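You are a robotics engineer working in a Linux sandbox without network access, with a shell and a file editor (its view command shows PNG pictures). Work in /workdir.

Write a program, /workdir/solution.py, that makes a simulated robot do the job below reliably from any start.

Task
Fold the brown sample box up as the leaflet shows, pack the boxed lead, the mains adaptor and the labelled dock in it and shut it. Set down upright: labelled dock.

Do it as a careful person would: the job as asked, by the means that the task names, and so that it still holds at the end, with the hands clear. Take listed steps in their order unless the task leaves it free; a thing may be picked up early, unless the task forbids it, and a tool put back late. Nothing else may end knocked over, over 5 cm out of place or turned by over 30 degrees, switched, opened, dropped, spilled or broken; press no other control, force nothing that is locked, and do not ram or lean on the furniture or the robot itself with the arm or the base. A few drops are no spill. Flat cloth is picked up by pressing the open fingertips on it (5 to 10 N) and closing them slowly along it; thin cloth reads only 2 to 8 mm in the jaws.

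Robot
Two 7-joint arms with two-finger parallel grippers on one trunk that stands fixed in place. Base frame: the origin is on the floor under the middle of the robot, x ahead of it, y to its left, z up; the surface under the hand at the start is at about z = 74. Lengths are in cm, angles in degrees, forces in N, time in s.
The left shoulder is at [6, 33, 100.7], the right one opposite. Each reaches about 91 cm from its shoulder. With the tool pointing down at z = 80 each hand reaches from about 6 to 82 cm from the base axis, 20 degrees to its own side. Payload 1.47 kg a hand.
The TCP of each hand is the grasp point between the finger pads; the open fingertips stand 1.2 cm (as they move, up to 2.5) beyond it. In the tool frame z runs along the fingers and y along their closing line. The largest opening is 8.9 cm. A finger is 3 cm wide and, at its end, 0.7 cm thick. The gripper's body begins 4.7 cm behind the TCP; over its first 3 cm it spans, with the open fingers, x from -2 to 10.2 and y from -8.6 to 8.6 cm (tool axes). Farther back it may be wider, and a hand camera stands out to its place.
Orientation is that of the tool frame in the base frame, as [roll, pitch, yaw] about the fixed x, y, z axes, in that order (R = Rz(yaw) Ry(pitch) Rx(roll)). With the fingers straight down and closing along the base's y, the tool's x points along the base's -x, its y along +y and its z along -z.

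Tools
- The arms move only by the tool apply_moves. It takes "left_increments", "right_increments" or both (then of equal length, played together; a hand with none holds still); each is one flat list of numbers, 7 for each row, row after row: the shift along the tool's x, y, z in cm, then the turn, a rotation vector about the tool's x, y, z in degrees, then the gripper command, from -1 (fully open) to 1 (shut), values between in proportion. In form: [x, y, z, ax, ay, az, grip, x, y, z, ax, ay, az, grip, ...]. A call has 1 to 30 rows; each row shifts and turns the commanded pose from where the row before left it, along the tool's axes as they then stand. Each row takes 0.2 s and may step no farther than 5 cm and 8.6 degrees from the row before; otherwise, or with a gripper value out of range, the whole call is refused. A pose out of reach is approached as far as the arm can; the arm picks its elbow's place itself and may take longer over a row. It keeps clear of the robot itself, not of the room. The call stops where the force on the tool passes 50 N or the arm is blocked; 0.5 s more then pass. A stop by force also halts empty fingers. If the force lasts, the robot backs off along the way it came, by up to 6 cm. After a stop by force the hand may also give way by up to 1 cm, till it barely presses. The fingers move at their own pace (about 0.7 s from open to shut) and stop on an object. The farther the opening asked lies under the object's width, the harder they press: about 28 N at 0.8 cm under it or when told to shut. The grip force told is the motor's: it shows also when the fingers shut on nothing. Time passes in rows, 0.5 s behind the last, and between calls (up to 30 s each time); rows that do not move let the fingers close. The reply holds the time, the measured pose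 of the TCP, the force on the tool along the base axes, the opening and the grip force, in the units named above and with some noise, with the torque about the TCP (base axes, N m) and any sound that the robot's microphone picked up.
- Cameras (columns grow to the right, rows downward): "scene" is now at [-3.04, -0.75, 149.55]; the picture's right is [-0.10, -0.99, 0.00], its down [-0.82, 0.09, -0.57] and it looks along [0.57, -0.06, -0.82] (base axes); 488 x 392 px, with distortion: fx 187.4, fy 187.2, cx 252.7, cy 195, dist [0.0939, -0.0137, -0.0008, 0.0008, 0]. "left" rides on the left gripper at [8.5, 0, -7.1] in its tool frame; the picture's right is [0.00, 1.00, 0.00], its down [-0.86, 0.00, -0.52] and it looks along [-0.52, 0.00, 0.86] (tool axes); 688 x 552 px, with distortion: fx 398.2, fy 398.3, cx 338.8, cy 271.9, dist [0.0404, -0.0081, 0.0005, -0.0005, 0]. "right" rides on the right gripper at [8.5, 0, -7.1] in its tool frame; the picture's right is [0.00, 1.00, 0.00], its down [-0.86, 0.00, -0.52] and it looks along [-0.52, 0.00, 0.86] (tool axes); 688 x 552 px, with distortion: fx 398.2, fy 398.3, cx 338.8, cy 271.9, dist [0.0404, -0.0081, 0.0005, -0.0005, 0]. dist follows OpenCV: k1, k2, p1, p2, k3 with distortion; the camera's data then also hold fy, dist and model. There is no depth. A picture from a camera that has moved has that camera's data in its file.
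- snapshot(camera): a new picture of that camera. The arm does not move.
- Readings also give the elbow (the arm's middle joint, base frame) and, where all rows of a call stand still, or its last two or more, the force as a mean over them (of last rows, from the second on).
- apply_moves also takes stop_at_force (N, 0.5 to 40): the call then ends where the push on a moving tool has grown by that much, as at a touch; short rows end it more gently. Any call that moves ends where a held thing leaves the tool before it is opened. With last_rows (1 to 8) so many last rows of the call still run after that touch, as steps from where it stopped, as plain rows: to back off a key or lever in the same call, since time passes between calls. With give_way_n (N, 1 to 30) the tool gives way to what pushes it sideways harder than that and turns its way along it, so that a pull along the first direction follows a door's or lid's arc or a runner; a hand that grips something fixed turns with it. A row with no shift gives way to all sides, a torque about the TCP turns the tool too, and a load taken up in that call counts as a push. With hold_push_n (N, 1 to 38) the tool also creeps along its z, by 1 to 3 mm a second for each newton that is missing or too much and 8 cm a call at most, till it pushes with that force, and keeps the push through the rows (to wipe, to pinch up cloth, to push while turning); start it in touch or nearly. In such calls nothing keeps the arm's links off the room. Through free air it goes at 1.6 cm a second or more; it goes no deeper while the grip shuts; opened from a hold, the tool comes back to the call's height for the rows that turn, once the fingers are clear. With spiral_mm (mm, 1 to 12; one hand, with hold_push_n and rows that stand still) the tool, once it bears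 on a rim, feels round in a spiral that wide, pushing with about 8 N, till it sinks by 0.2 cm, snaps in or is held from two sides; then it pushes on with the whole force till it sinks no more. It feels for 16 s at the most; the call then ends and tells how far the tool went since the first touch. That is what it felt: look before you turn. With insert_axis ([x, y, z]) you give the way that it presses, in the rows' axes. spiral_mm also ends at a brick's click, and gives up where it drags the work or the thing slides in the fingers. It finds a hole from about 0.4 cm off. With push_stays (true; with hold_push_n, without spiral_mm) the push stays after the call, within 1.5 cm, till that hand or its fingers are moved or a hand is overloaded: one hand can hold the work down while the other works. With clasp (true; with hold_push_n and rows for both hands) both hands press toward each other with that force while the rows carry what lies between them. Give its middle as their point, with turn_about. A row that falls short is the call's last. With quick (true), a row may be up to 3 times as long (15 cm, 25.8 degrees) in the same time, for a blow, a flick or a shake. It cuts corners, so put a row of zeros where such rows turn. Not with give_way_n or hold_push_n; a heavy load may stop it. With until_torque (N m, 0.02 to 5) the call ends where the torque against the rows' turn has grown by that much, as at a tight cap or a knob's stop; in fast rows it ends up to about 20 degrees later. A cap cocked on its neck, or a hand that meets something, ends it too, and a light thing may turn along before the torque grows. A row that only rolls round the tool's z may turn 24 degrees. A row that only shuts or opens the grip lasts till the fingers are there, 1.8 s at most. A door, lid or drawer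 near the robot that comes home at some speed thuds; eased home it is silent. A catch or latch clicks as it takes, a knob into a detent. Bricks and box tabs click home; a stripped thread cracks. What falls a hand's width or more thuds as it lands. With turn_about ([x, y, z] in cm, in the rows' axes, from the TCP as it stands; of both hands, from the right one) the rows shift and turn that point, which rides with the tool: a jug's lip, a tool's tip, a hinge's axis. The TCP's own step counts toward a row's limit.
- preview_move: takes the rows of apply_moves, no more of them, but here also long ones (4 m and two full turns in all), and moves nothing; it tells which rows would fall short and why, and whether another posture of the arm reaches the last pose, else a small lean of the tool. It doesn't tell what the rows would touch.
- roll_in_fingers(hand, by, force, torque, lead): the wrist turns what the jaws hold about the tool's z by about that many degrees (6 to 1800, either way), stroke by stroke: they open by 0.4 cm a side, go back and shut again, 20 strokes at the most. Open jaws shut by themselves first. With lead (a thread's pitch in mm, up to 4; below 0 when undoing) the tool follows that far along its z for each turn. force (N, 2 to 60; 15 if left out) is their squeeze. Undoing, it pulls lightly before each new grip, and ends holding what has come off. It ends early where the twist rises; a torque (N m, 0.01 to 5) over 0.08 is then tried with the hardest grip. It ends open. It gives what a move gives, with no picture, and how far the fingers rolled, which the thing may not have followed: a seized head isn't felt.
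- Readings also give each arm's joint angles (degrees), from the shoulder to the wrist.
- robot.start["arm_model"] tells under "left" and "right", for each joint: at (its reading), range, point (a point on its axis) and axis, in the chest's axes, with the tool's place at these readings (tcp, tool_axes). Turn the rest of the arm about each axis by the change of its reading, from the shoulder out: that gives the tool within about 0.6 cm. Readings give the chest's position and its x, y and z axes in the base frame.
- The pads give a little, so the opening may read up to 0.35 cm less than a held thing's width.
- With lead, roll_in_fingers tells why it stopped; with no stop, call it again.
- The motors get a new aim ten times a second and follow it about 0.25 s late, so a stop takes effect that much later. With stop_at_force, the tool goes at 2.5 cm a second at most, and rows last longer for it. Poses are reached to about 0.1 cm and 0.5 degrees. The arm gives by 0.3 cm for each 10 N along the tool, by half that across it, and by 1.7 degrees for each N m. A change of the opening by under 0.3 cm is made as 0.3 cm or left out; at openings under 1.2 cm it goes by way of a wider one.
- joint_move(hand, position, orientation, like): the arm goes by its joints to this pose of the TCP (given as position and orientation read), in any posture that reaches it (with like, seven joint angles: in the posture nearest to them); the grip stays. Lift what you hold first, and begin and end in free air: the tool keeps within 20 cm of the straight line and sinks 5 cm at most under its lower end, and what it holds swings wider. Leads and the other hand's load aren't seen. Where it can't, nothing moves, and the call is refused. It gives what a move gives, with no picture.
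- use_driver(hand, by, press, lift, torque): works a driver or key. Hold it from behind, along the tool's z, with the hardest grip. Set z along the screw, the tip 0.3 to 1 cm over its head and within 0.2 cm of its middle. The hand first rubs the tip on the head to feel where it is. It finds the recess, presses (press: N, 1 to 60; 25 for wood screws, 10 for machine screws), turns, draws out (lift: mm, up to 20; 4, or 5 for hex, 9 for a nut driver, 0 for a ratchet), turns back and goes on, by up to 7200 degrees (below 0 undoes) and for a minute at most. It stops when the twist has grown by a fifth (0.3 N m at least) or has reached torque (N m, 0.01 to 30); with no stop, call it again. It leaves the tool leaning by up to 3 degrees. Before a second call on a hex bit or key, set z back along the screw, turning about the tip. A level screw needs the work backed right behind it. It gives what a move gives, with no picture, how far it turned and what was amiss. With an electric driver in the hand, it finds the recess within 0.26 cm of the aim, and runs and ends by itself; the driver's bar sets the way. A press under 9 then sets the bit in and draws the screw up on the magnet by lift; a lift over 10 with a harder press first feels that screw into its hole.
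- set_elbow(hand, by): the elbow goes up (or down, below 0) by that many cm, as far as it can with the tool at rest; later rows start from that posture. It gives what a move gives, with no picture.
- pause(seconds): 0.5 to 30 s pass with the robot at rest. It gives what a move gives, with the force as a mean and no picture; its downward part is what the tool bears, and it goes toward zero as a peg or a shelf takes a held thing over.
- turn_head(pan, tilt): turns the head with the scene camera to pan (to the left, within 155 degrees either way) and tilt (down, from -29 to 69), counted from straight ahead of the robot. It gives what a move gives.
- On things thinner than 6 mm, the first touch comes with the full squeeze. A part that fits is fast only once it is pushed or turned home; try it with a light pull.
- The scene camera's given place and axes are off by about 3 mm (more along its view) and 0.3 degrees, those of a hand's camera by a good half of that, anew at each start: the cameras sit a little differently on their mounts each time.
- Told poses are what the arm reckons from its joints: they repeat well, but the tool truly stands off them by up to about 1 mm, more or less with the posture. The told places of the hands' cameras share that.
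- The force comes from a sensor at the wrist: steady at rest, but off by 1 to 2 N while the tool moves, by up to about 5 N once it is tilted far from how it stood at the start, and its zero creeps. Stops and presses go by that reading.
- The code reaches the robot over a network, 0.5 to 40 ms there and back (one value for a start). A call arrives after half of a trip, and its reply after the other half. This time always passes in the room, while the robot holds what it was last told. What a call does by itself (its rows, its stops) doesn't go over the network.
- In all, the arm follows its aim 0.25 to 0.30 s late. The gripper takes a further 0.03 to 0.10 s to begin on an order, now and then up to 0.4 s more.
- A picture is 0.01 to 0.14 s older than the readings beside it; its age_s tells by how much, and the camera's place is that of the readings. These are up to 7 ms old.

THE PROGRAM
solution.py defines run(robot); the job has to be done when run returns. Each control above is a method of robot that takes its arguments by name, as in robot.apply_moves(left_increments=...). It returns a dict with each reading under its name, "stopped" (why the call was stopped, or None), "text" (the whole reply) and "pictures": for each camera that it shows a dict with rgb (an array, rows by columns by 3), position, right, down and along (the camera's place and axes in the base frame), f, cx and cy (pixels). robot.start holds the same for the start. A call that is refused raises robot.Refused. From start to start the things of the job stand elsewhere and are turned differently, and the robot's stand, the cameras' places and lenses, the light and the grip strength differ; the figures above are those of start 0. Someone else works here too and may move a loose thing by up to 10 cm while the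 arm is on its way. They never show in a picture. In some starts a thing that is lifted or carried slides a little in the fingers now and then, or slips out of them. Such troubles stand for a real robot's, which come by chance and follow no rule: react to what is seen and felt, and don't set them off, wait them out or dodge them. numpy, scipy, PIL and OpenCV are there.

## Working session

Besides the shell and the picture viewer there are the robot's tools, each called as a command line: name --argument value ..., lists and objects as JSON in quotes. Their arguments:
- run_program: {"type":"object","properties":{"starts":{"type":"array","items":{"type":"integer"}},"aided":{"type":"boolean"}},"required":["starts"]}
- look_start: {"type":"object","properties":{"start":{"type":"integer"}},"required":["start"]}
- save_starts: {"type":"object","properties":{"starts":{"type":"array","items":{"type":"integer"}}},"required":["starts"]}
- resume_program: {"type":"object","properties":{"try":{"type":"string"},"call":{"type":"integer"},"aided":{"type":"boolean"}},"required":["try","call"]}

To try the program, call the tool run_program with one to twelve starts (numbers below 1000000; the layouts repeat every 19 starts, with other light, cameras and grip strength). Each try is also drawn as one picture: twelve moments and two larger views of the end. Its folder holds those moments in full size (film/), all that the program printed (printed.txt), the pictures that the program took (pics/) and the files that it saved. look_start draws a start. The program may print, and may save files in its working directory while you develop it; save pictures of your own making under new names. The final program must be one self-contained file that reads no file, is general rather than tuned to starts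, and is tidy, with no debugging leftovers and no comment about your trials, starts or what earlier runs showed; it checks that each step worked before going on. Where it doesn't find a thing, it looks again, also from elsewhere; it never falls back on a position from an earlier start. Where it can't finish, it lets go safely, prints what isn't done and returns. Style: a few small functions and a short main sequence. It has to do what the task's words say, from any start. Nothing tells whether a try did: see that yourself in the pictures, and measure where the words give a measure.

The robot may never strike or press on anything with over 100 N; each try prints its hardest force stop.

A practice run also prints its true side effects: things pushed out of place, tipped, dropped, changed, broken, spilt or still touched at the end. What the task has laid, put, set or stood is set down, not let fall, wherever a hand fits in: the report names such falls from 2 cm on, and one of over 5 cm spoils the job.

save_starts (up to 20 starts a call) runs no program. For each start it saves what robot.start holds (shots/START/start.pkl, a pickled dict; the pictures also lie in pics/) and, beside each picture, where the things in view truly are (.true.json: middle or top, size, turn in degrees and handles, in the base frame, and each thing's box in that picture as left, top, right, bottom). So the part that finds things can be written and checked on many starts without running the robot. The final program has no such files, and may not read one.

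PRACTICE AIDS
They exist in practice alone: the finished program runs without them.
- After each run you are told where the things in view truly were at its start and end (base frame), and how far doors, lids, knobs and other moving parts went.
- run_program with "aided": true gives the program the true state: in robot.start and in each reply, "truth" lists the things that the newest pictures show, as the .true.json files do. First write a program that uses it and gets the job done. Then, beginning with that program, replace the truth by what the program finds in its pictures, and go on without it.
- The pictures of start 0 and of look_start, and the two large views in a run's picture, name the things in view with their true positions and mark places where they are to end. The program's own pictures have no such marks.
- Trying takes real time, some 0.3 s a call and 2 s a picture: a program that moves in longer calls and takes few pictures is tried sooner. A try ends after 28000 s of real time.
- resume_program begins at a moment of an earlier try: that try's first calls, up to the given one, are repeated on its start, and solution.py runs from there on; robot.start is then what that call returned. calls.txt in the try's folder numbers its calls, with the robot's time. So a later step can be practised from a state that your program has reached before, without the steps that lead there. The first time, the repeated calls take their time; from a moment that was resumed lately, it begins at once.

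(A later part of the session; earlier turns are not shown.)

View /workdir/v.png

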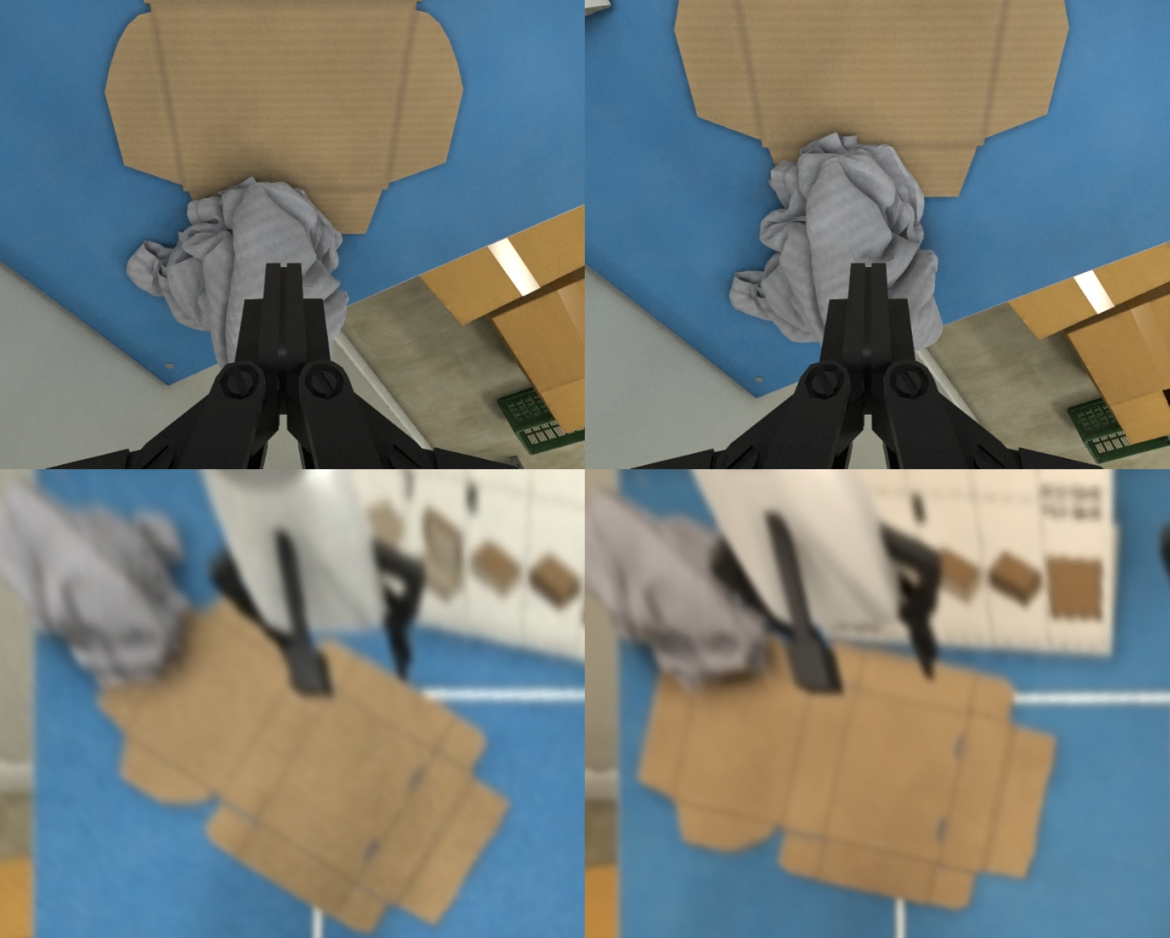

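```bash
cd /workdir && ls && wc -l src/*.py && cat src/a_geometry.py
```

```text
cases.pkl
dev.py
devlib.py
dry.py
exp.py
extra.py
it1.py
it2.py
it3.py
it4.py
it5.py
k1.py
k2.py
k3.py
kin.py
kt.py
lg.sh
lib.py
mk.py
mk.sh
old_solution_040.py
ops.py
pics
rf.py
runs
shots
solution.py
src
start0
sub.py
summ.py
t1.py
t2.py
t3.py
t4.py
t5.py
t6.py
t7.py
t8.py
t9.py
v.png
vt.py
  100 src/a_geometry.py
  241 src/b_vision.py
  146 src/c_arms.py
  237 src/d_job.py
  176 src/e_steps.py
  174 src/f_pack.py
 1074 total
"""Fold a flat mailer box, pack a lead, an adaptor and a dock in it and shut it.

Lengths are in cm, angles in degrees, forces in N. Box axes: the origin lies on the table
under the middle of the base, u points to the front wall, v along it and z up.
"""
import contextlib
import re

import cv2
import numpy as np
from scipy.spatial.transform import Rotation

TABLE = 74.0
X, Y, Z = np.eye(3)
HALF = 0.15                     # half the card's thickness
FLOOR = 0.35                    # height of the floors of the tray and of the box
# size: foot, top and height; squeeze: how far under its width it is gripped; place: u and the distance beyond the box's middle
ITEMS = {
    "boxed lead": dict(colour="blue", size=((7.7, 4.5), (7.7, 4.5), 2.0), width=4.6, squeeze=0.5, place=(0.0, 3.9)),
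    "mains adaptor": dict(colour="white", size=((3.9, 3.2), (4.3, 3.5), 2.6), width=3.8, squeeze=1.2, place=(3.6, -3.8)),
    "labelled dock": dict(colour="black", size=((6.3, 4.0), (5.5, 2.5), 4.8), width=4.3, squeeze=1.2, place=(-3.3, -3.8)),
}


class Trouble(Exception):
    """A step did not work."""


# ---------------------------------------------------------------- geometry

def cs(angle):
    return np.array([np.cos(np.radians(angle)), np.sin(np.radians(angle))])


def rot(axis, angle):
    return Rotation.from_rotvec(np.multiply(axis, angle), degrees=True).as_matrix()


def down(camera):
    """Tool axes with the fingers straight down and the hand camera toward `camera`."""
    return np.c_[camera, np.cross(camera, Z), -Z]


def wrap(angle):
    return (angle + 180) % 360 - 180


def mirrored(half):
    return half + [(u, -v) for u, v in half[::-1]]


def blank_panels():
    """name: (parent, point on its crease, outward direction, outline), all as the card lies flat."""
    panels = {
        "base": (None, (-8.65, 0), X, mirrored([(-8.65, 11.15), (8.65, 11.15)])),
        "front": ("base", (8.65, 0), X, mirrored([(8.65, 11.3), (14.95, 11.3)])),
        "top": ("front", (14.95, 0), X, mirrored([(14.95, 10.9), (15.68, 10.9)])),
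        "inner": ("top", (15.68, 0), X, mirrored([(15.68, 10.9), (21.8, 10.6), (21.8, 7.7), (22.05, 7.6),
                                                  (22.05, 4.6), (21.8, 4.5)])),
        "back": ("base", (-8.65, 0), -X, mirrored([(-8.65, 11.2), (-14.95, 11.2)])),
        "lid": ("back", (-14.95, 0), -X, mirrored([(-14.95, 10.7), (-31.26, 10.7)])),
        "flap": ("lid", (-31.26, 0), -X, mirrored([(-31.26, 10.2), (-36.7, 9.1)])),
    }
    wing = [(0.7, 0), (0.95, 1.15), (1.65, 2.3), (3.0, 3.4), (6.7, 5.55), (13.55, 5.55), (15.6, 0)]
    ear = [(8.32, 11.45), (14.3, 11.45), (14.3, 16.25), (12.35, 17.3), (8.32, 17.3)]
    for s in (1, -1):
        side = [(-8.32, 11.15), (8.32, 11.15), (8.32, 17.5), (-8.32, 17.5)]
        panels["side", s] = ("base", (0, s * 11.15), s * Y, [(u, s * v) for u, v in side])
        panels["wing", s] = ("lid", (0, s * 10.7), s * Y, [(-14.95 - a, s * (10.7 + d)) for a, d in wing])
        for e in (1, -1):
            panels["ear", e, s] = (("side", s), (e * 8.32, 0), e * X, [(e * u, s * v) for u, v in ear])
    return panels


PANELS = blank_panels()


def placed(state):
    """The origin and the axes of the thing that `state` describes."""
    return np.array([state["x"], state["y"], TABLE]), rot(Z, state["yaw"])


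def box_solids(state):
    """Each panel as a slab: the corners of its two faces, in the base frame."""
    frames, solids = {None: placed(state)}, []
    for name, (parent, crease, outward, outline) in PANELS.items():
        origin, axes = frames[parent]
        pivot, bend = np.array([*crease, HALF]), rot(np.cross(outward, Z), state[name])
        origin, axes = frames[name] = origin + axes @ (pivot - bend @ pivot), axes @ bend
        solids.append(origin + np.array([[(u, v, z) for u, v in outline] for z in (0, 2 * HALF)]) @ axes.T)
    return solids


def item_solids(state):
    """An item as one block, from the length and width of its foot and top and its height."""
    origin, axes = placed(state)
    foot, top, height = state["size"]
    corners = np.array([(1, 1), (1, -1), (-1, -1), (-1, 1)]) / 2
    faces = [np.c_[corners * foot, [FLOOR] * 4], np.c_[corners * top, [FLOOR + height] * 4]]
    return [origin + np.array(faces) @ axes.T]
```

```bash
cd /workdir && cat src/b_vision.py
```

```text
# ---------------------------------------------------------------- vision

MAP_CORNER, MAP_STEP, MAP_SIZE = np.array([8.0, -62.0]), 0.125, (740, 1140)
MOUNT_ERROR = {"scene": (0.3,) * 3 + (0.3,) * 3, "left": (0.2,) * 3 + (0.2,) * 3, "right": (0.2,) * 3 + (0.2,) * 3}


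def colour_classes(rgb, mat_pixels):
    """Masks by colour, judged against the blue mat so that light and colour cast drop out."""
    r, g, b = np.log(rgb + 4).transpose(2, 0, 1)
    mat_r, mat_g, mat_b = np.log(np.median(mat_pixels, axis=0) + 4)
    warm, green = r - b - (mat_r - mat_b), g - (r + b) / 2 - (mat_g - (mat_r + mat_b) / 2)
    level = np.log(rgb.max(2) + 4) - mat_b
    return {"mat": warm < 0.35,
            "card": (warm > 1.08) & (warm < 1.8) & (abs(green + 0.04) < 0.15),
            "yellow": (warm > 1.0) & (green > 0.1),
            "cool": warm < 1.08,
            "blue": warm < 0.8,
            "teal": (warm < 0.75) & (level > -0.45) & (cv2.GaussianBlur(green + 0.17 * warm, (0, 0), 1.5) > 0.035),
            "white": (abs(warm - 0.9) < 0.17) & (level > -0.2),
            "dim": level < -0.55,
            "black": (warm > 0.55) & (level < -0.7)}


def tidied(mask, line, gap):
    """The mask without lines and gaps under these widths, in pixels."""
    disc = lambda size: cv2.getStructuringElement(cv2.MORPH_ELLIPSE, (size, size))
    return cv2.morphologyEx(cv2.morphologyEx(np.uint8(mask), cv2.MORPH_OPEN, disc(line)), cv2.MORPH_CLOSE, disc(gap))


def patches(mask, least, most):
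    """The connected parts of a mask with an area between these, in square cm."""
    count, labels, boxes, _ = cv2.connectedComponentsWithStats(np.uint8(mask), connectivity=4)
    return [labels == i for i in range(1, count) if least < boxes[i, 4] * MAP_STEP ** 2 < most]


def hull(mask):
    corners = cv2.findNonZero(np.uint8(mask))
    canvas = np.zeros(mask.shape, np.uint8)
    return (canvas if corners is None else cv2.fillConvexPoly(canvas, cv2.convexHull(corners), 1)) > 0


class View:
    """A picture laid flat on the table, where every outline is a shadow cast from the camera."""

    def __init__(self, camera, picture):
        self.camera, self.eye = camera, np.array(picture["position"], float)
        self.axes = np.array([picture[k] for k in ("right", "down", "along")], float)
        self.f = picture["f"]
        lens = np.array([[self.f, 0, picture["cx"]], [0, picture.get("fy", self.f), picture["cy"]], [0, 0, 1]])
        rgb = np.ascontiguousarray(picture["rgb"], np.float32)
        rgb = cv2.undistort(cv2.GaussianBlur(rgb, (0, 0), 0.7), lens, np.array(picture.get("dist", [0.0] * 5), float))
        to_camera = self.axes @ np.c_[MAP_STEP * X, MAP_STEP * Y, np.array([*MAP_CORNER, TABLE]) - self.eye]
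        self.rgb = cv2.warpPerspective(rgb, lens @ to_camera, MAP_SIZE, flags=cv2.INTER_LINEAR | cv2.WARP_INVERSE_MAP)
        rows, columns = np.ogrid[:MAP_SIZE[1], :MAP_SIZE[0]]
        seen = (to_camera[2, 0] * columns + to_camera[2, 1] * rows + to_camera[2, 2] > 5) & (self.rgb.max(2) > 12)
        blue = rgb[rgb[..., 2] > 1.5 * rgb[..., 0] + 6]
        classes = colour_classes(self.rgb, blue if len(blue) > 200 else [(55, 90, 120)])
        self.mask = {name: (mask & seen).astype(np.float32) for name, mask in classes.items()}
        self.warmth = self.rgb[..., 0] - self.rgb[..., 2]

    def shadow(self, points, state):
        """Map pixels of points, allowing for how the camera really sits on its mount."""
        error = np.array([state[self.camera, i] for i in range(6)]).reshape(2, 3) @ self.axes
        rays = (points - self.eye - error[0]) @ rot(error[1], 1)
        drop = np.maximum(-rays[..., 2:], 1.0)
        return (self.eye[:2] + rays[..., :2] * (self.eye[2] - TABLE) / drop - MAP_CORNER) / MAP_STEP

    def silhouette(self, solids, state):
        canvas = np.zeros(MAP_SIZE[::-1], np.uint8)
        for solid in solids:
            faces = np.round(16 * self.shadow(solid, state)).astype(np.int32)
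            rims = np.stack([faces[0], np.roll(faces[0], 1, 0), np.roll(faces[1], 1, 0), faces[1]], 1)
            for polygon in (*faces, *rims):
                cv2.fillPoly(canvas, [polygon], 1, shift=4)
        return canvas

    def evidence(self):
        return self.mask["card"] - self.mask["mat"]


def sample(image, pixels):
    pixels = pixels.astype(np.float32)
    return cv2.remap(image, pixels[..., 0], pixels[..., 1], cv2.INTER_LINEAR)


def edge_segments(solids):
    return np.concatenate([np.stack([face, np.roll(face, 1, 0)], 1) for solid in solids for face in solid])


def outline_points(view, solids, state):
    """Points on the model's outline: their segment, their place along it, their pixel and the outward normal."""
    segments = edge_segments(solids)
    counts = np.round(np.linalg.norm(segments[:, 1] - segments[:, 0], axis=1) / 0.8).astype(int)
    index = np.repeat(np.arange(len(counts)), counts)
    share = np.concatenate([(np.arange(n) + 0.5) / max(n, 1) for n in counts])[:, None]
    start, step = segments[index, 0], segments[index, 1] - segments[index, 0]
    pixel = view.shadow(start + share * step, state)
    tangent = view.shadow(start + (share + 0.01) * step, state) - pixel
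    normal = tangent[:, ::-1] * (1, -1) / (np.linalg.norm(tangent, axis=1, keepdims=True) + 1e-9)
    cover = sample(view.silhouette(solids, state).astype(np.float32),
                   pixel[:, None] + np.array([-5, -1.2, 1.2, 5])[:, None] * normal[:, None])
    drop = (cover[:, :2] - cover[:, 2:]).sum(1)
    keep = abs(drop) > 1.6
    return index[keep], share[keep], pixel[keep], (normal * np.sign(drop)[:, None])[keep]


def edge_offsets(view, pixel, normal, span):
    """How many pixels along each normal the card gives way to the mat; nan where it doesn't."""
    gap = int(np.ceil(2.2 * (view.eye[2] - TABLE) / view.f / MAP_STEP))
    steps = np.arange(-span - gap - 3, span + gap + 4)
    line = pixel[:, None] + steps[:, None] * normal[:, None]
    card, mat, warmth = (sample(image, line) for image in (view.mask["card"], view.mask["mat"], view.warmth))
    centres, band = np.flatnonzero(abs(steps) <= span), np.arange(gap + 1, gap + 4)
    clear = np.minimum(card[:, centres[:, None] - band].mean(2), mat[:, centres[:, None] + band].mean(2))
    slope = warmth[:, centres - 1] - warmth[:, centres + 1]
    best = centres[np.argmax((clear > 0.7) * slope, axis=1)]
    rows = np.arange(len(pixel))
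    window = warmth[rows[:, None], best[:, None] + np.arange(-gap - 2, gap + 3)]
    inside = (window - window[:, -1:]) / np.maximum(window[:, :1] - window[:, -1:], 1)
    offsets = steps[best] + np.clip(inside, 0, 1).sum(1) - gap - 2.5
    return np.where(clear[rows, best - centres[0]] > 0.7, offsets, np.nan)


def refine(views, state, spread):
    """Fit the entries of `state` named in `spread` to the card's edges. Gives the length of edge that fits."""
    keys, sigma = list(spread), np.array(list(spread.values()), float)
    prior = np.array([state[k] for k in keys])
    for span in (14, 10, 6, 4, 3, 3):
        solids = box_solids(state)
        nudged = [{**state, k: state[k] + 0.02} for k in keys]
        models = [edge_segments(box_solids(s)) for s in nudged]
        slopes, misses, fitted = [np.diag(1 / sigma)], [(prior - [state[k] for k in keys]) / sigma], 0
        for view in views:
            index, share, pixel, normal = outline_points(view, solids, state)
            if not len(index):
                continue
            offset = edge_offsets(view, pixel, normal, span)
            moved = [view.shadow(m[index, 0] * (1 - share) + m[index, 1] * share, s) for m, s in zip(models, nudged)]
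            slope = np.einsum("kij,ij->ik", np.array(moved) - pixel, normal) / 0.02
            distance = np.hypot(np.linalg.norm(pixel * MAP_STEP + MAP_CORNER - view.eye[:2], axis=1), view.eye[2] - TABLE)
            weight = 1 / (1 + (2 * offset / span) ** 2) / (1 + 2 * distance / view.f / MAP_STEP)
            found = ~np.isnan(offset)
            slopes.append((slope * weight[:, None])[found])
            misses.append((offset * weight)[found])
            fitted += 0.8 * np.sum(abs(offset[found]) < 2)
        change = np.linalg.lstsq(np.vstack(slopes), np.concatenate(misses), rcond=None)[0]
        for key, step in zip(keys, change):
            state[key] += step
    return fitted


def search_pose(view, evidence, model, state, turns, scale=0.25):
    """Search the whole table for the model's silhouette. Gives the share of it that the evidence bears out."""
    shrink = lambda image: cv2.resize(image, None, fx=scale, fy=scale, interpolation=cv2.INTER_AREA)
    margin, best = 40, (-np.inf,)
    evidence = cv2.copyMakeBorder(shrink(evidence), *[margin] * 4, cv2.BORDER_CONSTANT)
    for yaw in state["yaw"] + np.array(turns):
        shape = view.silhouette(model({**state, "yaw": yaw}), state)
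        halo = cv2.dilate(shape, np.ones((23, 23), np.uint8))
        left, top, width, height = cv2.boundingRect(halo)
        if min(width, height) < 24:
            return 0
        template = shrink((2 * shape.astype(np.float32) - halo)[top:top + height, left:left + width])
        _, score, _, at = cv2.minMaxLoc(cv2.matchTemplate(evidence, template, cv2.TM_CCORR))
        shift = ((np.array(at) - margin) / scale - (left, top)) * MAP_STEP
        best = max(best, (score / scale ** 2 / shape.sum(), yaw, *shift))
    state.update(x=state["x"] + best[2], y=state["y"] + best[3], yaw=wrap(best[1]))
    return best[0]


def search_box(view, state, postures, turns):
    """The place and the posture in which the box best matches a view."""
    def search(posture):
        found = {**state, **posture}
        search_pose(view, evidence, box_solids, found, turns)
        return search_pose(view, evidence, box_solids, found, range(-6, 7, 2)) * view.silhouette(box_solids(found), found).sum(), found
    evidence = view.evidence()
    return max(map(search, postures or [{}]), key=lambda result: result[0])[1]


def fit_box(views, state, doubts, free=()):
    """Change over to crease angles from each list in `doubts` where they match clearly better, and refine."""
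    evidence = [view.evidence() for view in views]

    def score(shape):
        solids = box_solids({**state, **shape})
        return sum(e[v.silhouette(solids, state) > 0].sum() for v, e in zip(views, evidence))
    for shapes in doubts:
        state.update(max([{}, *shapes], key=lambda shape: score(shape) - 150 * bool(shape)))
    spread = {"x": 2, "y": 2, "yaw": 5, **{name: 6 for name in PANELS if state[name]}, **dict(free)}
    fitted, missing = refine(views, state, spread), 0
    for view in views:
        _, _, pixel, normal = outline_points(view, box_solids(state), state)
        if len(pixel):
            missing += 0.8 * sample(view.mask["mat"], (pixel - 6 * normal)[None]).sum()
    return fitted > 30 and missing < 0.12 * fitted


def loose_patches(view):
    """The outlines of things on the table that are neither mat nor tray nor card."""
    mask = {name: image > 0 for name, image in view.mask.items()}
    union = lambda parts: np.any([*parts, np.zeros_like(mask["mat"])], axis=0)
    tray = union(map(hull, patches(tidied(mask["yellow"], 3, 9), 40, np.inf)))
    open_mat = union(patches(mask["mat"] & ~tray, 70, np.inf))
    loose = tidied((mask["cool"] | mask["dim"] & tray) & (~open_mat | mask["teal"]), 3, 9)
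    table = hull(tidied(open_mat | tray | mask["card"], 25, 1))
    return [loose & cv2.dilate(np.uint8(patch), np.ones((7, 7))) > 0
            for patch in patches(tidied(loose, 15, 1), 9, 110) if table[patch].mean() > 0.9]


def fit_item(view, item):
    """Where the item best matches a patch of its colour, and how well (0 to 1)."""
    best = item, 0
    for patch in loose_patches(view):
        if view.mask[item["colour"]][patch].mean() > 0.45:
            found = dict(item)
            for turns, scale in ((range(0, 180, 30), 0.25), (range(0, 180, 9), 0.5), (range(-6, 7, 2), 1)):
                search_pose(view, patch.astype(np.float32), item_solids, found, turns, scale)
            shape = view.silhouette(item_solids(found), found) > 0
            best = max(best, (found, (shape & patch).sum() / (shape | patch).sum()), key=lambda result: result[1])
    return best


def table_marks(view):
    """The x of the table's near edge, the tray's middle and the y of its left end."""
    mat_columns = np.flatnonzero(view.mask["mat"].mean(0) > 0.25)
    if not len(mat_columns):
        return None
    yellow = view.mask["yellow"][:, mat_columns[0]:mat_columns[0] + int(44 / MAP_STEP)]
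    count, _, boxes, middles = cv2.connectedComponentsWithStats(tidied(yellow, 5, 45))
    if count < 2 or boxes[1:, 4].max() * MAP_STEP ** 2 < 80:
        return None
    tray = 1 + np.argmax(boxes[1:, 4])
    edge = MAP_CORNER[0] + mat_columns[0] * MAP_STEP
    return edge, middles[tray] * MAP_STEP + (edge, MAP_CORNER[1]), MAP_CORNER[1] + (boxes[tray, 1] + boxes[tray, 3]) * MAP_STEP


def new_state():
    state = dict.fromkeys([*PANELS, *((camera, i) for camera in MOUNT_ERROR for i in range(6))], 0.0)
    return {**state, "x": 50.0, "y": 22.0, "yaw": 0.0}
```

```bash
cd /workdir && cat src/c_arms.py src/d_job.py
```

```text
# ---------------------------------------------------------------- arms

OPEN = 8.89
CLEAR = TABLE + 18              # height of the TCP at which a hand may travel
SHOULDER = {"left": (6, 33, 100.7), "right": (6, -33, 100.7)}
PARK = {"left": ((40, 58, 102), (-36, 0, 0, 90, 0, 85, -36)), "right": ((54, -31, 102), (2, 3, 0, 105, 0, 70, 2))}


def reach(opening):
    """How far the fingertips stand beyond the TCP."""
    return np.sqrt(5.5 ** 2 - (3.5465 - (OPEN - opening) / 2) ** 2) - 2.99


def moved(pose, shift=0, turn=np.eye(3), pivot=0):
    """A pose (position, axes, opening) turned about a pivot and shifted."""
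    return pivot + shift + turn @ (pose[0] - pivot), turn @ pose[1], pose[2]


def opened(pose, opening):
    return pose[0], pose[1], opening


def backed(pose, distance):
    return moved(pose, -distance * pose[1][:, 2])


def within_reach(hand, pose):
    """The pose, drawn toward the shoulder as far as the arm's length demands."""
    x, y, z = pose[0] - 25 * pose[1][:, 2] - SHOULDER[hand]
    return moved(pose, np.array([x, y, 0]) * min(np.sqrt((70.5 ** 2 - z ** 2) / (x ** 2 + y ** 2)) - 1, 0))


def between(start, end, share):
    turn = Rotation.from_matrix(start[1].T @ end[1]).as_rotvec()
    axes = start[1] @ Rotation.from_rotvec(share * turn).as_matrix()
    return start[0] + share * (end[0] - start[0]), axes, start[2] + share * (end[2] - start[2])


def increment(start, end):
    turn = Rotation.from_matrix(start[1].T @ end[1]).as_rotvec(degrees=True)
    return np.r_[start[1].T @ (end[0] - start[0]), turn, np.clip(1 - 2 * end[2] / OPEN, -1, 1)]


class Arms:
    """Moves the hands through poses in the base frame."""

    def __init__(self, robot):
        self.robot, self.reading, self.heard = robot, dict(robot.start), ""
        self.aim = {hand: (*self.measured(hand), OPEN) for hand in PARK}

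    def call(self, control, **arguments):
        try:
            reply = getattr(self.robot, control)(**arguments)
        except self.robot.Refused as refusal:
            raise Trouble(f"{control} was refused: {refusal}") from None
        self.reading = {**{k: v for k, v in self.reading.items() if "mean" not in k}, **reply}
        return reply

    def measured(self, hand):
        axes = Rotation.from_euler("xyz", self.reading[hand + "_orientation"], degrees=True).as_matrix()
        return np.array(self.reading[hand + "_position"], float), axes

    def force(self, hand):
        return np.array(self.reading.get(hand + "_mean force", self.reading[hand + "_force"]), float)

    def holds(self, hand):
        return self.reading[hand + "_finger_force"] > 5 and self.reading[hand + "_opening"] > 0.15

    def sync(self, *hands):
        for hand in hands:
            self.aim[hand] = (*self.measured(hand), self.aim[hand][2])

    def rows(self, frames, step, turn):
        rows, last = [], self.aim
        for frame in frames:
            sizes = [abs(increment(last[hand], pose)) for hand, pose in frame.items()]
            count = int(max(max(np.linalg.norm(s[:3]) / step, np.linalg.norm(s[3:6]) / turn) for s in sizes) - 1e-6) + 1
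            rows += [{hand: between(last[hand], pose, (i + 1) / count) for hand, pose in frame.items()} for i in range(count)]
            last = frame
        return rows

    def play(self, frames, step=3.0, turn=8.0, settle=0, carrying=False, **options):
        """Go through frames ({hand: pose}). True where the touch asked for in the options ended the move."""
        rows, self.heard = self.rows(frames + frames[-1:] * settle, step, turn), ""
        while rows:
            hands, poses = list(rows[0]), [self.aim] + rows[:30]
            increments = {hand + "_increments": np.ravel([increment(a[hand], b[hand]) for a, b in zip(poses, poses[1:])]).tolist()
                          for hand in hands}
            reply = self.call("apply_moves", **increments, **options)
            stopped, short = reply["stopped"] or "", re.search(".*out of reach.*", reply["text"])
            self.heard += "".join(re.findall("heard:.*", reply["text"]))
            row = re.search(r"row (\d+)", stopped)
            done = min(int(row[1]) if row else 30, len(rows), 30)
            self.aim.update(rows[done - 1])
            rows = rows[done:]
            if stopped or short or "hold_push_n" in options:
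                self.sync(*hands)
            if "as much as was asked" in stopped:
                return True
            if short or stopped and (carrying or "left the tool" not in stopped):
                raise Trouble(stopped or short[0])
            if stopped:
                rows = self.rows(rows or [poses[-1]], step, turn)
        return False

    def move(self, hand, *poses, **options):
        return self.play([{hand: pose} for pose in poses], **options)

    def grip(self, hand, opening):
        self.move(hand, opened(self.aim[hand], opening), settle=3)

    def rise(self, hand, height=CLEAR):
        pose, lift = self.aim[hand], height - self.aim[hand][0][2]
        if lift > 2:
            self.move(hand, moved(pose, lift / 2 * Z), within_reach(hand, moved(pose, lift * Z)), settle=1)
            self.sync(hand)

    def travel(self, hand, goal):
        """Up, across and down; a wide turn goes by way of the camera pointing ahead."""
        self.rise(hand)
        start = self.aim[hand]
        over = within_reach(hand, moved(goal, max(start[0][2] - goal[0][2], CLEAR - goal[0][2], 0) * Z))
        via = [((start[0] + over[0]) / 2, down(X), goal[2])] if start[1][:, 0] @ goal[1][:, 0] < -0.3 else []
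        self.move(hand, *via, over, goal, step=4, settle=1)

    def press(self, hand, pose, force):
        """Set the fingertips down on what lies just under `pose` and leave them pushing straight down."""
        self.travel(hand, moved(pose, 7 * Z))
        self.move(hand, pose, step=0.5, stop_at_force=10)
        if self.measured(hand)[0][2] > pose[0][2] + 1.5:
            raise Trouble("something is in the fingers' way")
        self.move(hand, self.aim[hand], settle=7 + 8 * (force > 30), hold_push_n=force, push_stays=True, insert_axis=(-self.aim[hand][1][2]).tolist())

    def park(self, *hands):
        for hand in hands:
            if self.holds(hand):
                self.grip(hand, min(self.reading[hand + "_opening"] + 2, OPEN))
            self.rise(hand)
        for hand in hands:
            position, posture = PARK[hand]
            if np.linalg.norm(self.aim[hand][0] - position) > 2:
                self.rise(hand, position[2] - 4)
                self.call("joint_move", hand=hand, position=list(position), orientation=[180, 0, 0], like=list(posture))
                self.sync(hand)


# ---------------------------------------------------------------- the robot at the box

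class Job(Arms):
    """The arms together with what is known of the box and the table."""

    def __init__(self, robot):
        super().__init__(robot)
        self.state, self.shapes, self.postures = new_state(), [], []
        self.edge = self.tray = self.tray_end = None

    @property
    def far(self):
        """The sign of v on the side of the box away from the robot."""
        return -np.sign(self.state["yaw"])

    def hand(self, end):
        """The hand at the front (1) or back (-1) end of the box."""
        return "left" if end * self.state["yaw"] > 0 else "right"

    def end(self, hand):
        return 1 if hand == self.hand(1) else -1

    def point(self, point):
        origin, box = placed(self.state)
        return origin + box @ point

    def axis(self, direction):
        return placed(self.state)[1] @ direction

    def pose(self, point, axes, opening=0.0, spot=(0, 0, 0)):
        """The pose that puts `spot` (tool axes, from the middle of the fingertips) at `point` (box axes)."""
        axes = self.axis(axes)
        return self.point(point) - axes @ (spot + reach(opening) * Z), axes, opening

    def finger(self, u, z, lean=0, opening=0.0, forward=0.0):
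        """On the centre line, the jaws closing along u, the wrist leaning toward the front."""
        return self.pose((u, 0, z), rot(Y, lean) @ down(self.far * Y), opening, (0, self.far * forward, 0))

    def view(self, camera):
        view = View(camera, self.call("snapshot", camera=camera)["pictures"][camera])
        view.mask["card"][:, :int(((self.edge or 9) - MAP_CORNER[0]) / MAP_STEP)] = 0
        return view

    def above(self, hand, u, camera=None):
        camera = self.end(hand) * X if camera is None else camera
        self.travel(hand, within_reach(hand, self.pose((u, 0, 24), down(camera))))
        return self.view(hand)

    def fits(self, *views, free=()):
        """Fit the box to the views, trying the shapes that it may have now; a bad fit changes nothing."""
        state = dict(self.state)
        good = fit_box(views, state, [self.postures, self.shapes], free)
        self.state.update(state if good else {})
        return good

    def check(self, *views, free=()):
        if not self.fits(*views, free=free):
            raise Trouble("the box is not where it was")

    def confirm(self):
        """Make sure from the head's camera that nothing has moved the box."""
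        state = dict(self.state)
        if not fit_box([self.view("scene")], state, []) or np.linalg.norm(placed(state)[0] - placed(self.state)[0]) > 1.3:
            raise Trouble("the box is not where it was")

    def look(self, hand, u, camera=None):
        """Measure the box from a hand above it and from the head."""
        self.check(self.above(hand, u, camera), self.view("scene"))

    def survey(self):
        """With the hands out of the way, search the whole table for the box and the tray."""
        self.park("left", "right")
        for pan, tilt in ((8, 55), (25, 50), (-10, 60)):
            self.call("turn_head", pan=pan, tilt=tilt)
            view = self.view("scene")
            self.state = search_box(view, self.state, self.postures, range(0, 360, 5) if self.edge is None else range(-40, 41, 5))
            marks = table_marks(view)
            if marks and self.fits(view):
                self.edge, self.tray, self.tray_end = marks
                return
        raise Trouble("the box or the tray is not to be seen")

    def insist(self, action, tries=3):
        """Repeat an action till it tells that its result shows; after trouble, find the box anew."""
        for attempt in range(tries):
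            try:
                if action(attempt):
                    return
                trouble = Trouble("it does not stay as it should")
            except Trouble as error:
                trouble = error
                self.survey()
            print("Not yet:", trouble)
        raise trouble

    def station(self, name):
        """Where the middle of the base is to lie, so that the hands reach and the card stays off the tray."""
        lid_to_tray = self.state["yaw"] > 0
        near = max(43.5, self.edge + 21.5)
        y = max(25, self.tray_end + 40) if lid_to_tray else max(21, self.tray_end + 26)
        lid_x, pack_x = max(43.5 if lid_to_tray else 47, self.edge + 19.5), max(43, self.edge + 7)
        lid_y, pack_y = (y, max(64 - pack_x, self.tray_end + 34)) if lid_to_tray else (self.tray_end + 18,) * 2
        return np.array({"near": (near, y), "work": (min(near, 53), y), "lid": (lid_x, lid_y), "pack": (pack_x, pack_y)}[name])

    def astray(self, station, slack=1):
        """The shift and the turn that would bring the box to a station; None if it is there."""
        shift = np.r_[self.station(station) - (self.state["x"], self.state["y"]), 0]
        turn = 90 * np.sign(self.state["yaw"]) - self.state["yaw"]
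        return (shift, turn) if max(abs(shift[0]) / 1.4, abs(shift[1]) / 2, abs(turn) / 4) > slack else None

    def drag(self, hands, shift, turn, **options):
        middle = self.point((0, 0, 0))
        frames = [{hand: moved(self.aim[hand], share * shift, rot(Z, share * turn), middle) for hand in hands}
                  for share in np.linspace(0, 1, 7)[1:]]
        self.play(frames, step=0.7, turn=2, settle=1, **options)
        self.state.update(x=middle[0] + shift[0], y=middle[1] + shift[1], yaw=self.state["yaw"] + turn)

    def slide_to(self, station, slack=1):
        """Draw the card over the table, a fingertip on each of its ends."""
        for _ in range(4):
            if not (way := self.astray(station, slack)):
                return
            for end, places in ((1, (19, 12, 5, -2) if self.state["front"] < 5 else (-2,)), (-1, (-34, -29, -24, -19))):
                shoulder = SHOULDER[self.hand(end)][:2]
                u = min(places, key=lambda u: max(self.edge + 4 - self.point((u, 0, 0))[0], 0)
                        + max(np.linalg.norm(self.point((u, 0, 0))[:2] - shoulder) - 64, 0))
                self.pin(self.hand(end), self.finger(u, 0.8, 15 * end), 12)
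            self.drag(PARK, *way, hold_push_n=12)
            self.survey()
        raise Trouble("the card does not slide to its place")

    def tipped(self, pose, angle):
        """A pose turned about the crease of the back wall, as the base rises."""
        return moved(pose, turn=rot(self.axis(Y), -angle), pivot=self.point((-8.65, 0, HALF)))

    def take_front_wall(self):
        """Pinch the double front wall with the left hand and set the base flat."""
        self.park("right")
        self.look("left", 5 * self.end("left"))
        grip, tilt = self.finger(8.3, 2.5, opening=3.5), self.state["base"]
        self.travel("left", backed(self.tipped(grip, tilt), 6.5))
        if self.move("left", self.tipped(grip, tilt), step=0.5, stop_at_force=8):
            raise Trouble("the fingers missed the front wall")
        self.grip("left", 0.3)
        if not 0.5 < self.reading["left_opening"] < 1.6:
            raise Trouble("the front wall is not in the fingers")
        self.move("left", *[self.tipped(opened(grip, 0.3), angle) for angle in np.linspace(tilt, 0, 5)], step=1.5)
        self.state["base"] = 0

    def carry_to(self, station, flat=False):
        """Move the standing box by its front wall."""
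        for _ in range(3):
            if not self.astray(station) and not (flat and self.state["base"] > 2):
                return
            self.take_front_wall()
            if way := self.astray(station):
                self.drag(["left"], *way)
            self.grip("left", 3)
            self.survey()
        raise Trouble("the box does not come to its place")

    def pin(self, hand, pose, force):
        """Press with one hand, the other making room first."""
        other = self.hand(-self.end(hand))
        if self.end(other) * self.axis(X) @ (self.aim[other][0] - pose[0]) < 18:
            self.park(other)
        self.press(hand, pose, force)

    def hold(self, hand, u, force, v=0):
        """Pin the card to the table, leaning away from the other hand."""
        end = self.end(hand)
        self.pin(hand, self.pose((u, v, 0.7), rot(Y, 30 * end) @ down(end * X), spot=(1.6, 0, 0)), force)


class Panel:
    """A panel that lies on the table, worked by the back of the shut fingers."""

    def __init__(self, job, hand, crease, outward, length):
        self.job, self.hand, self.crease, self.outward, self.length = job, hand, np.array([*crease, 0]), outward, length
        self.axes = down(job.end(hand) * X if outward[1] else job.far * Y)
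        self.back = -0.6 * np.sign(self.axes[:, 1] @ outward) * Y

    def at(self, r, z):
        return self.job.pose(self.crease + r * self.outward + z * Z, self.axes, spot=self.back)

    def arc(self, angle):
        """The pose that holds the panel at this angle: by its edge while it is low, later by its face."""
        if angle < 90:
            r, z = self.length * cs(angle)
            return self.at(r + HALF + 0.3, max(0.5, z - 2.4))
        return self.at(*((0, HALF) + min(5, self.length - 0.6) * cs(angle) + HALF * cs(angle - 90)))

    def corner(self, side):
        position, axes, _ = self.job.aim[self.hand]
        return position + axes @ (self.back + 1.6 * side * X + reach(0) * Z)

    def prise(self, push=10):
        """Push on the edge, rock the finger so that a corner gets under it, and lift till the crease gives."""
        job, hand = self.job, self.hand
        outward, along = job.axis(self.outward), job.axis(self.axes[:, 0])
        swivel = np.cross(along, outward)
        corner = job.point(self.crease + (self.length + 0.9) * self.outward) - 1.6 * along
        start = moved(self.at(self.length + 0.9, 0.5), turn=rot(swivel, 5), pivot=corner)
        job.travel(hand, moved(start, 7 * Z))
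        if job.move(hand, start, step=0.5, stop_at_force=8):
            raise Trouble("something is in the fingers' way")
        job.move(hand, start, settle=1)
        zero = job.force(hand)
        on_table = {"hold_push_n": float(np.clip(4 + zero[2], 1, 8))}
        job.move(hand, moved(start, -0.4 * Z), settle=3, **on_table)
        for stroke in range(8):
            felt = job.force(hand) - zero
            lack = push - (felt @ outward - 0.4 * felt[2])
            if lack < 1.5:
                break
            job.move(hand, moved(job.aim[hand], -(min(0.6, 0.06 * lack) if stroke else 0.9) * outward), step=0.1, settle=1, **on_table)
        job.move(hand, moved(job.aim[hand], 0.1 * Z, rot(np.cross(Z, along), 10), self.corner(1)), turn=2.5)
        job.move(hand, moved(job.aim[hand], 0.1 * Z + 0.25 * outward, rot(swivel, -10), self.corner(-1)), turn=2.5)
        first = np.degrees(0.6 / self.length)
        shifts = [self.length * (cs(angle) - cs(first)) @ np.array([outward, Z]) for angle in np.linspace(first, 53, 16)[1:]]
        job.move(hand, *[moved(job.aim[hand], shift) for shift in shifts], step=0.6)
        job.move(hand, moved(job.aim[hand], 4 * outward), step=1, settle=1)
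        job.sync(hand)

    def sweep(self, top):
        """Get behind the lifted edge and push the panel up to `top`."""
        job, hand = self.job, self.hand
        job.travel(hand, self.at(self.length + 1, 1.2))
        job.move(hand, *map(self.arc, np.arange(25, top, 5)), self.arc(top), step=1, settle=2)

    def fold(self, top):
        """Bend the panel past where it is to rest, let the crease take, and draw the finger off."""
        self.sweep(top)
        self.job.call("pause", seconds=5)
        self.job.move(self.hand, *map(self.arc, np.linspace(top, 90, 4)), self.at(2, 6), self.at(2, 11), step=2)
```

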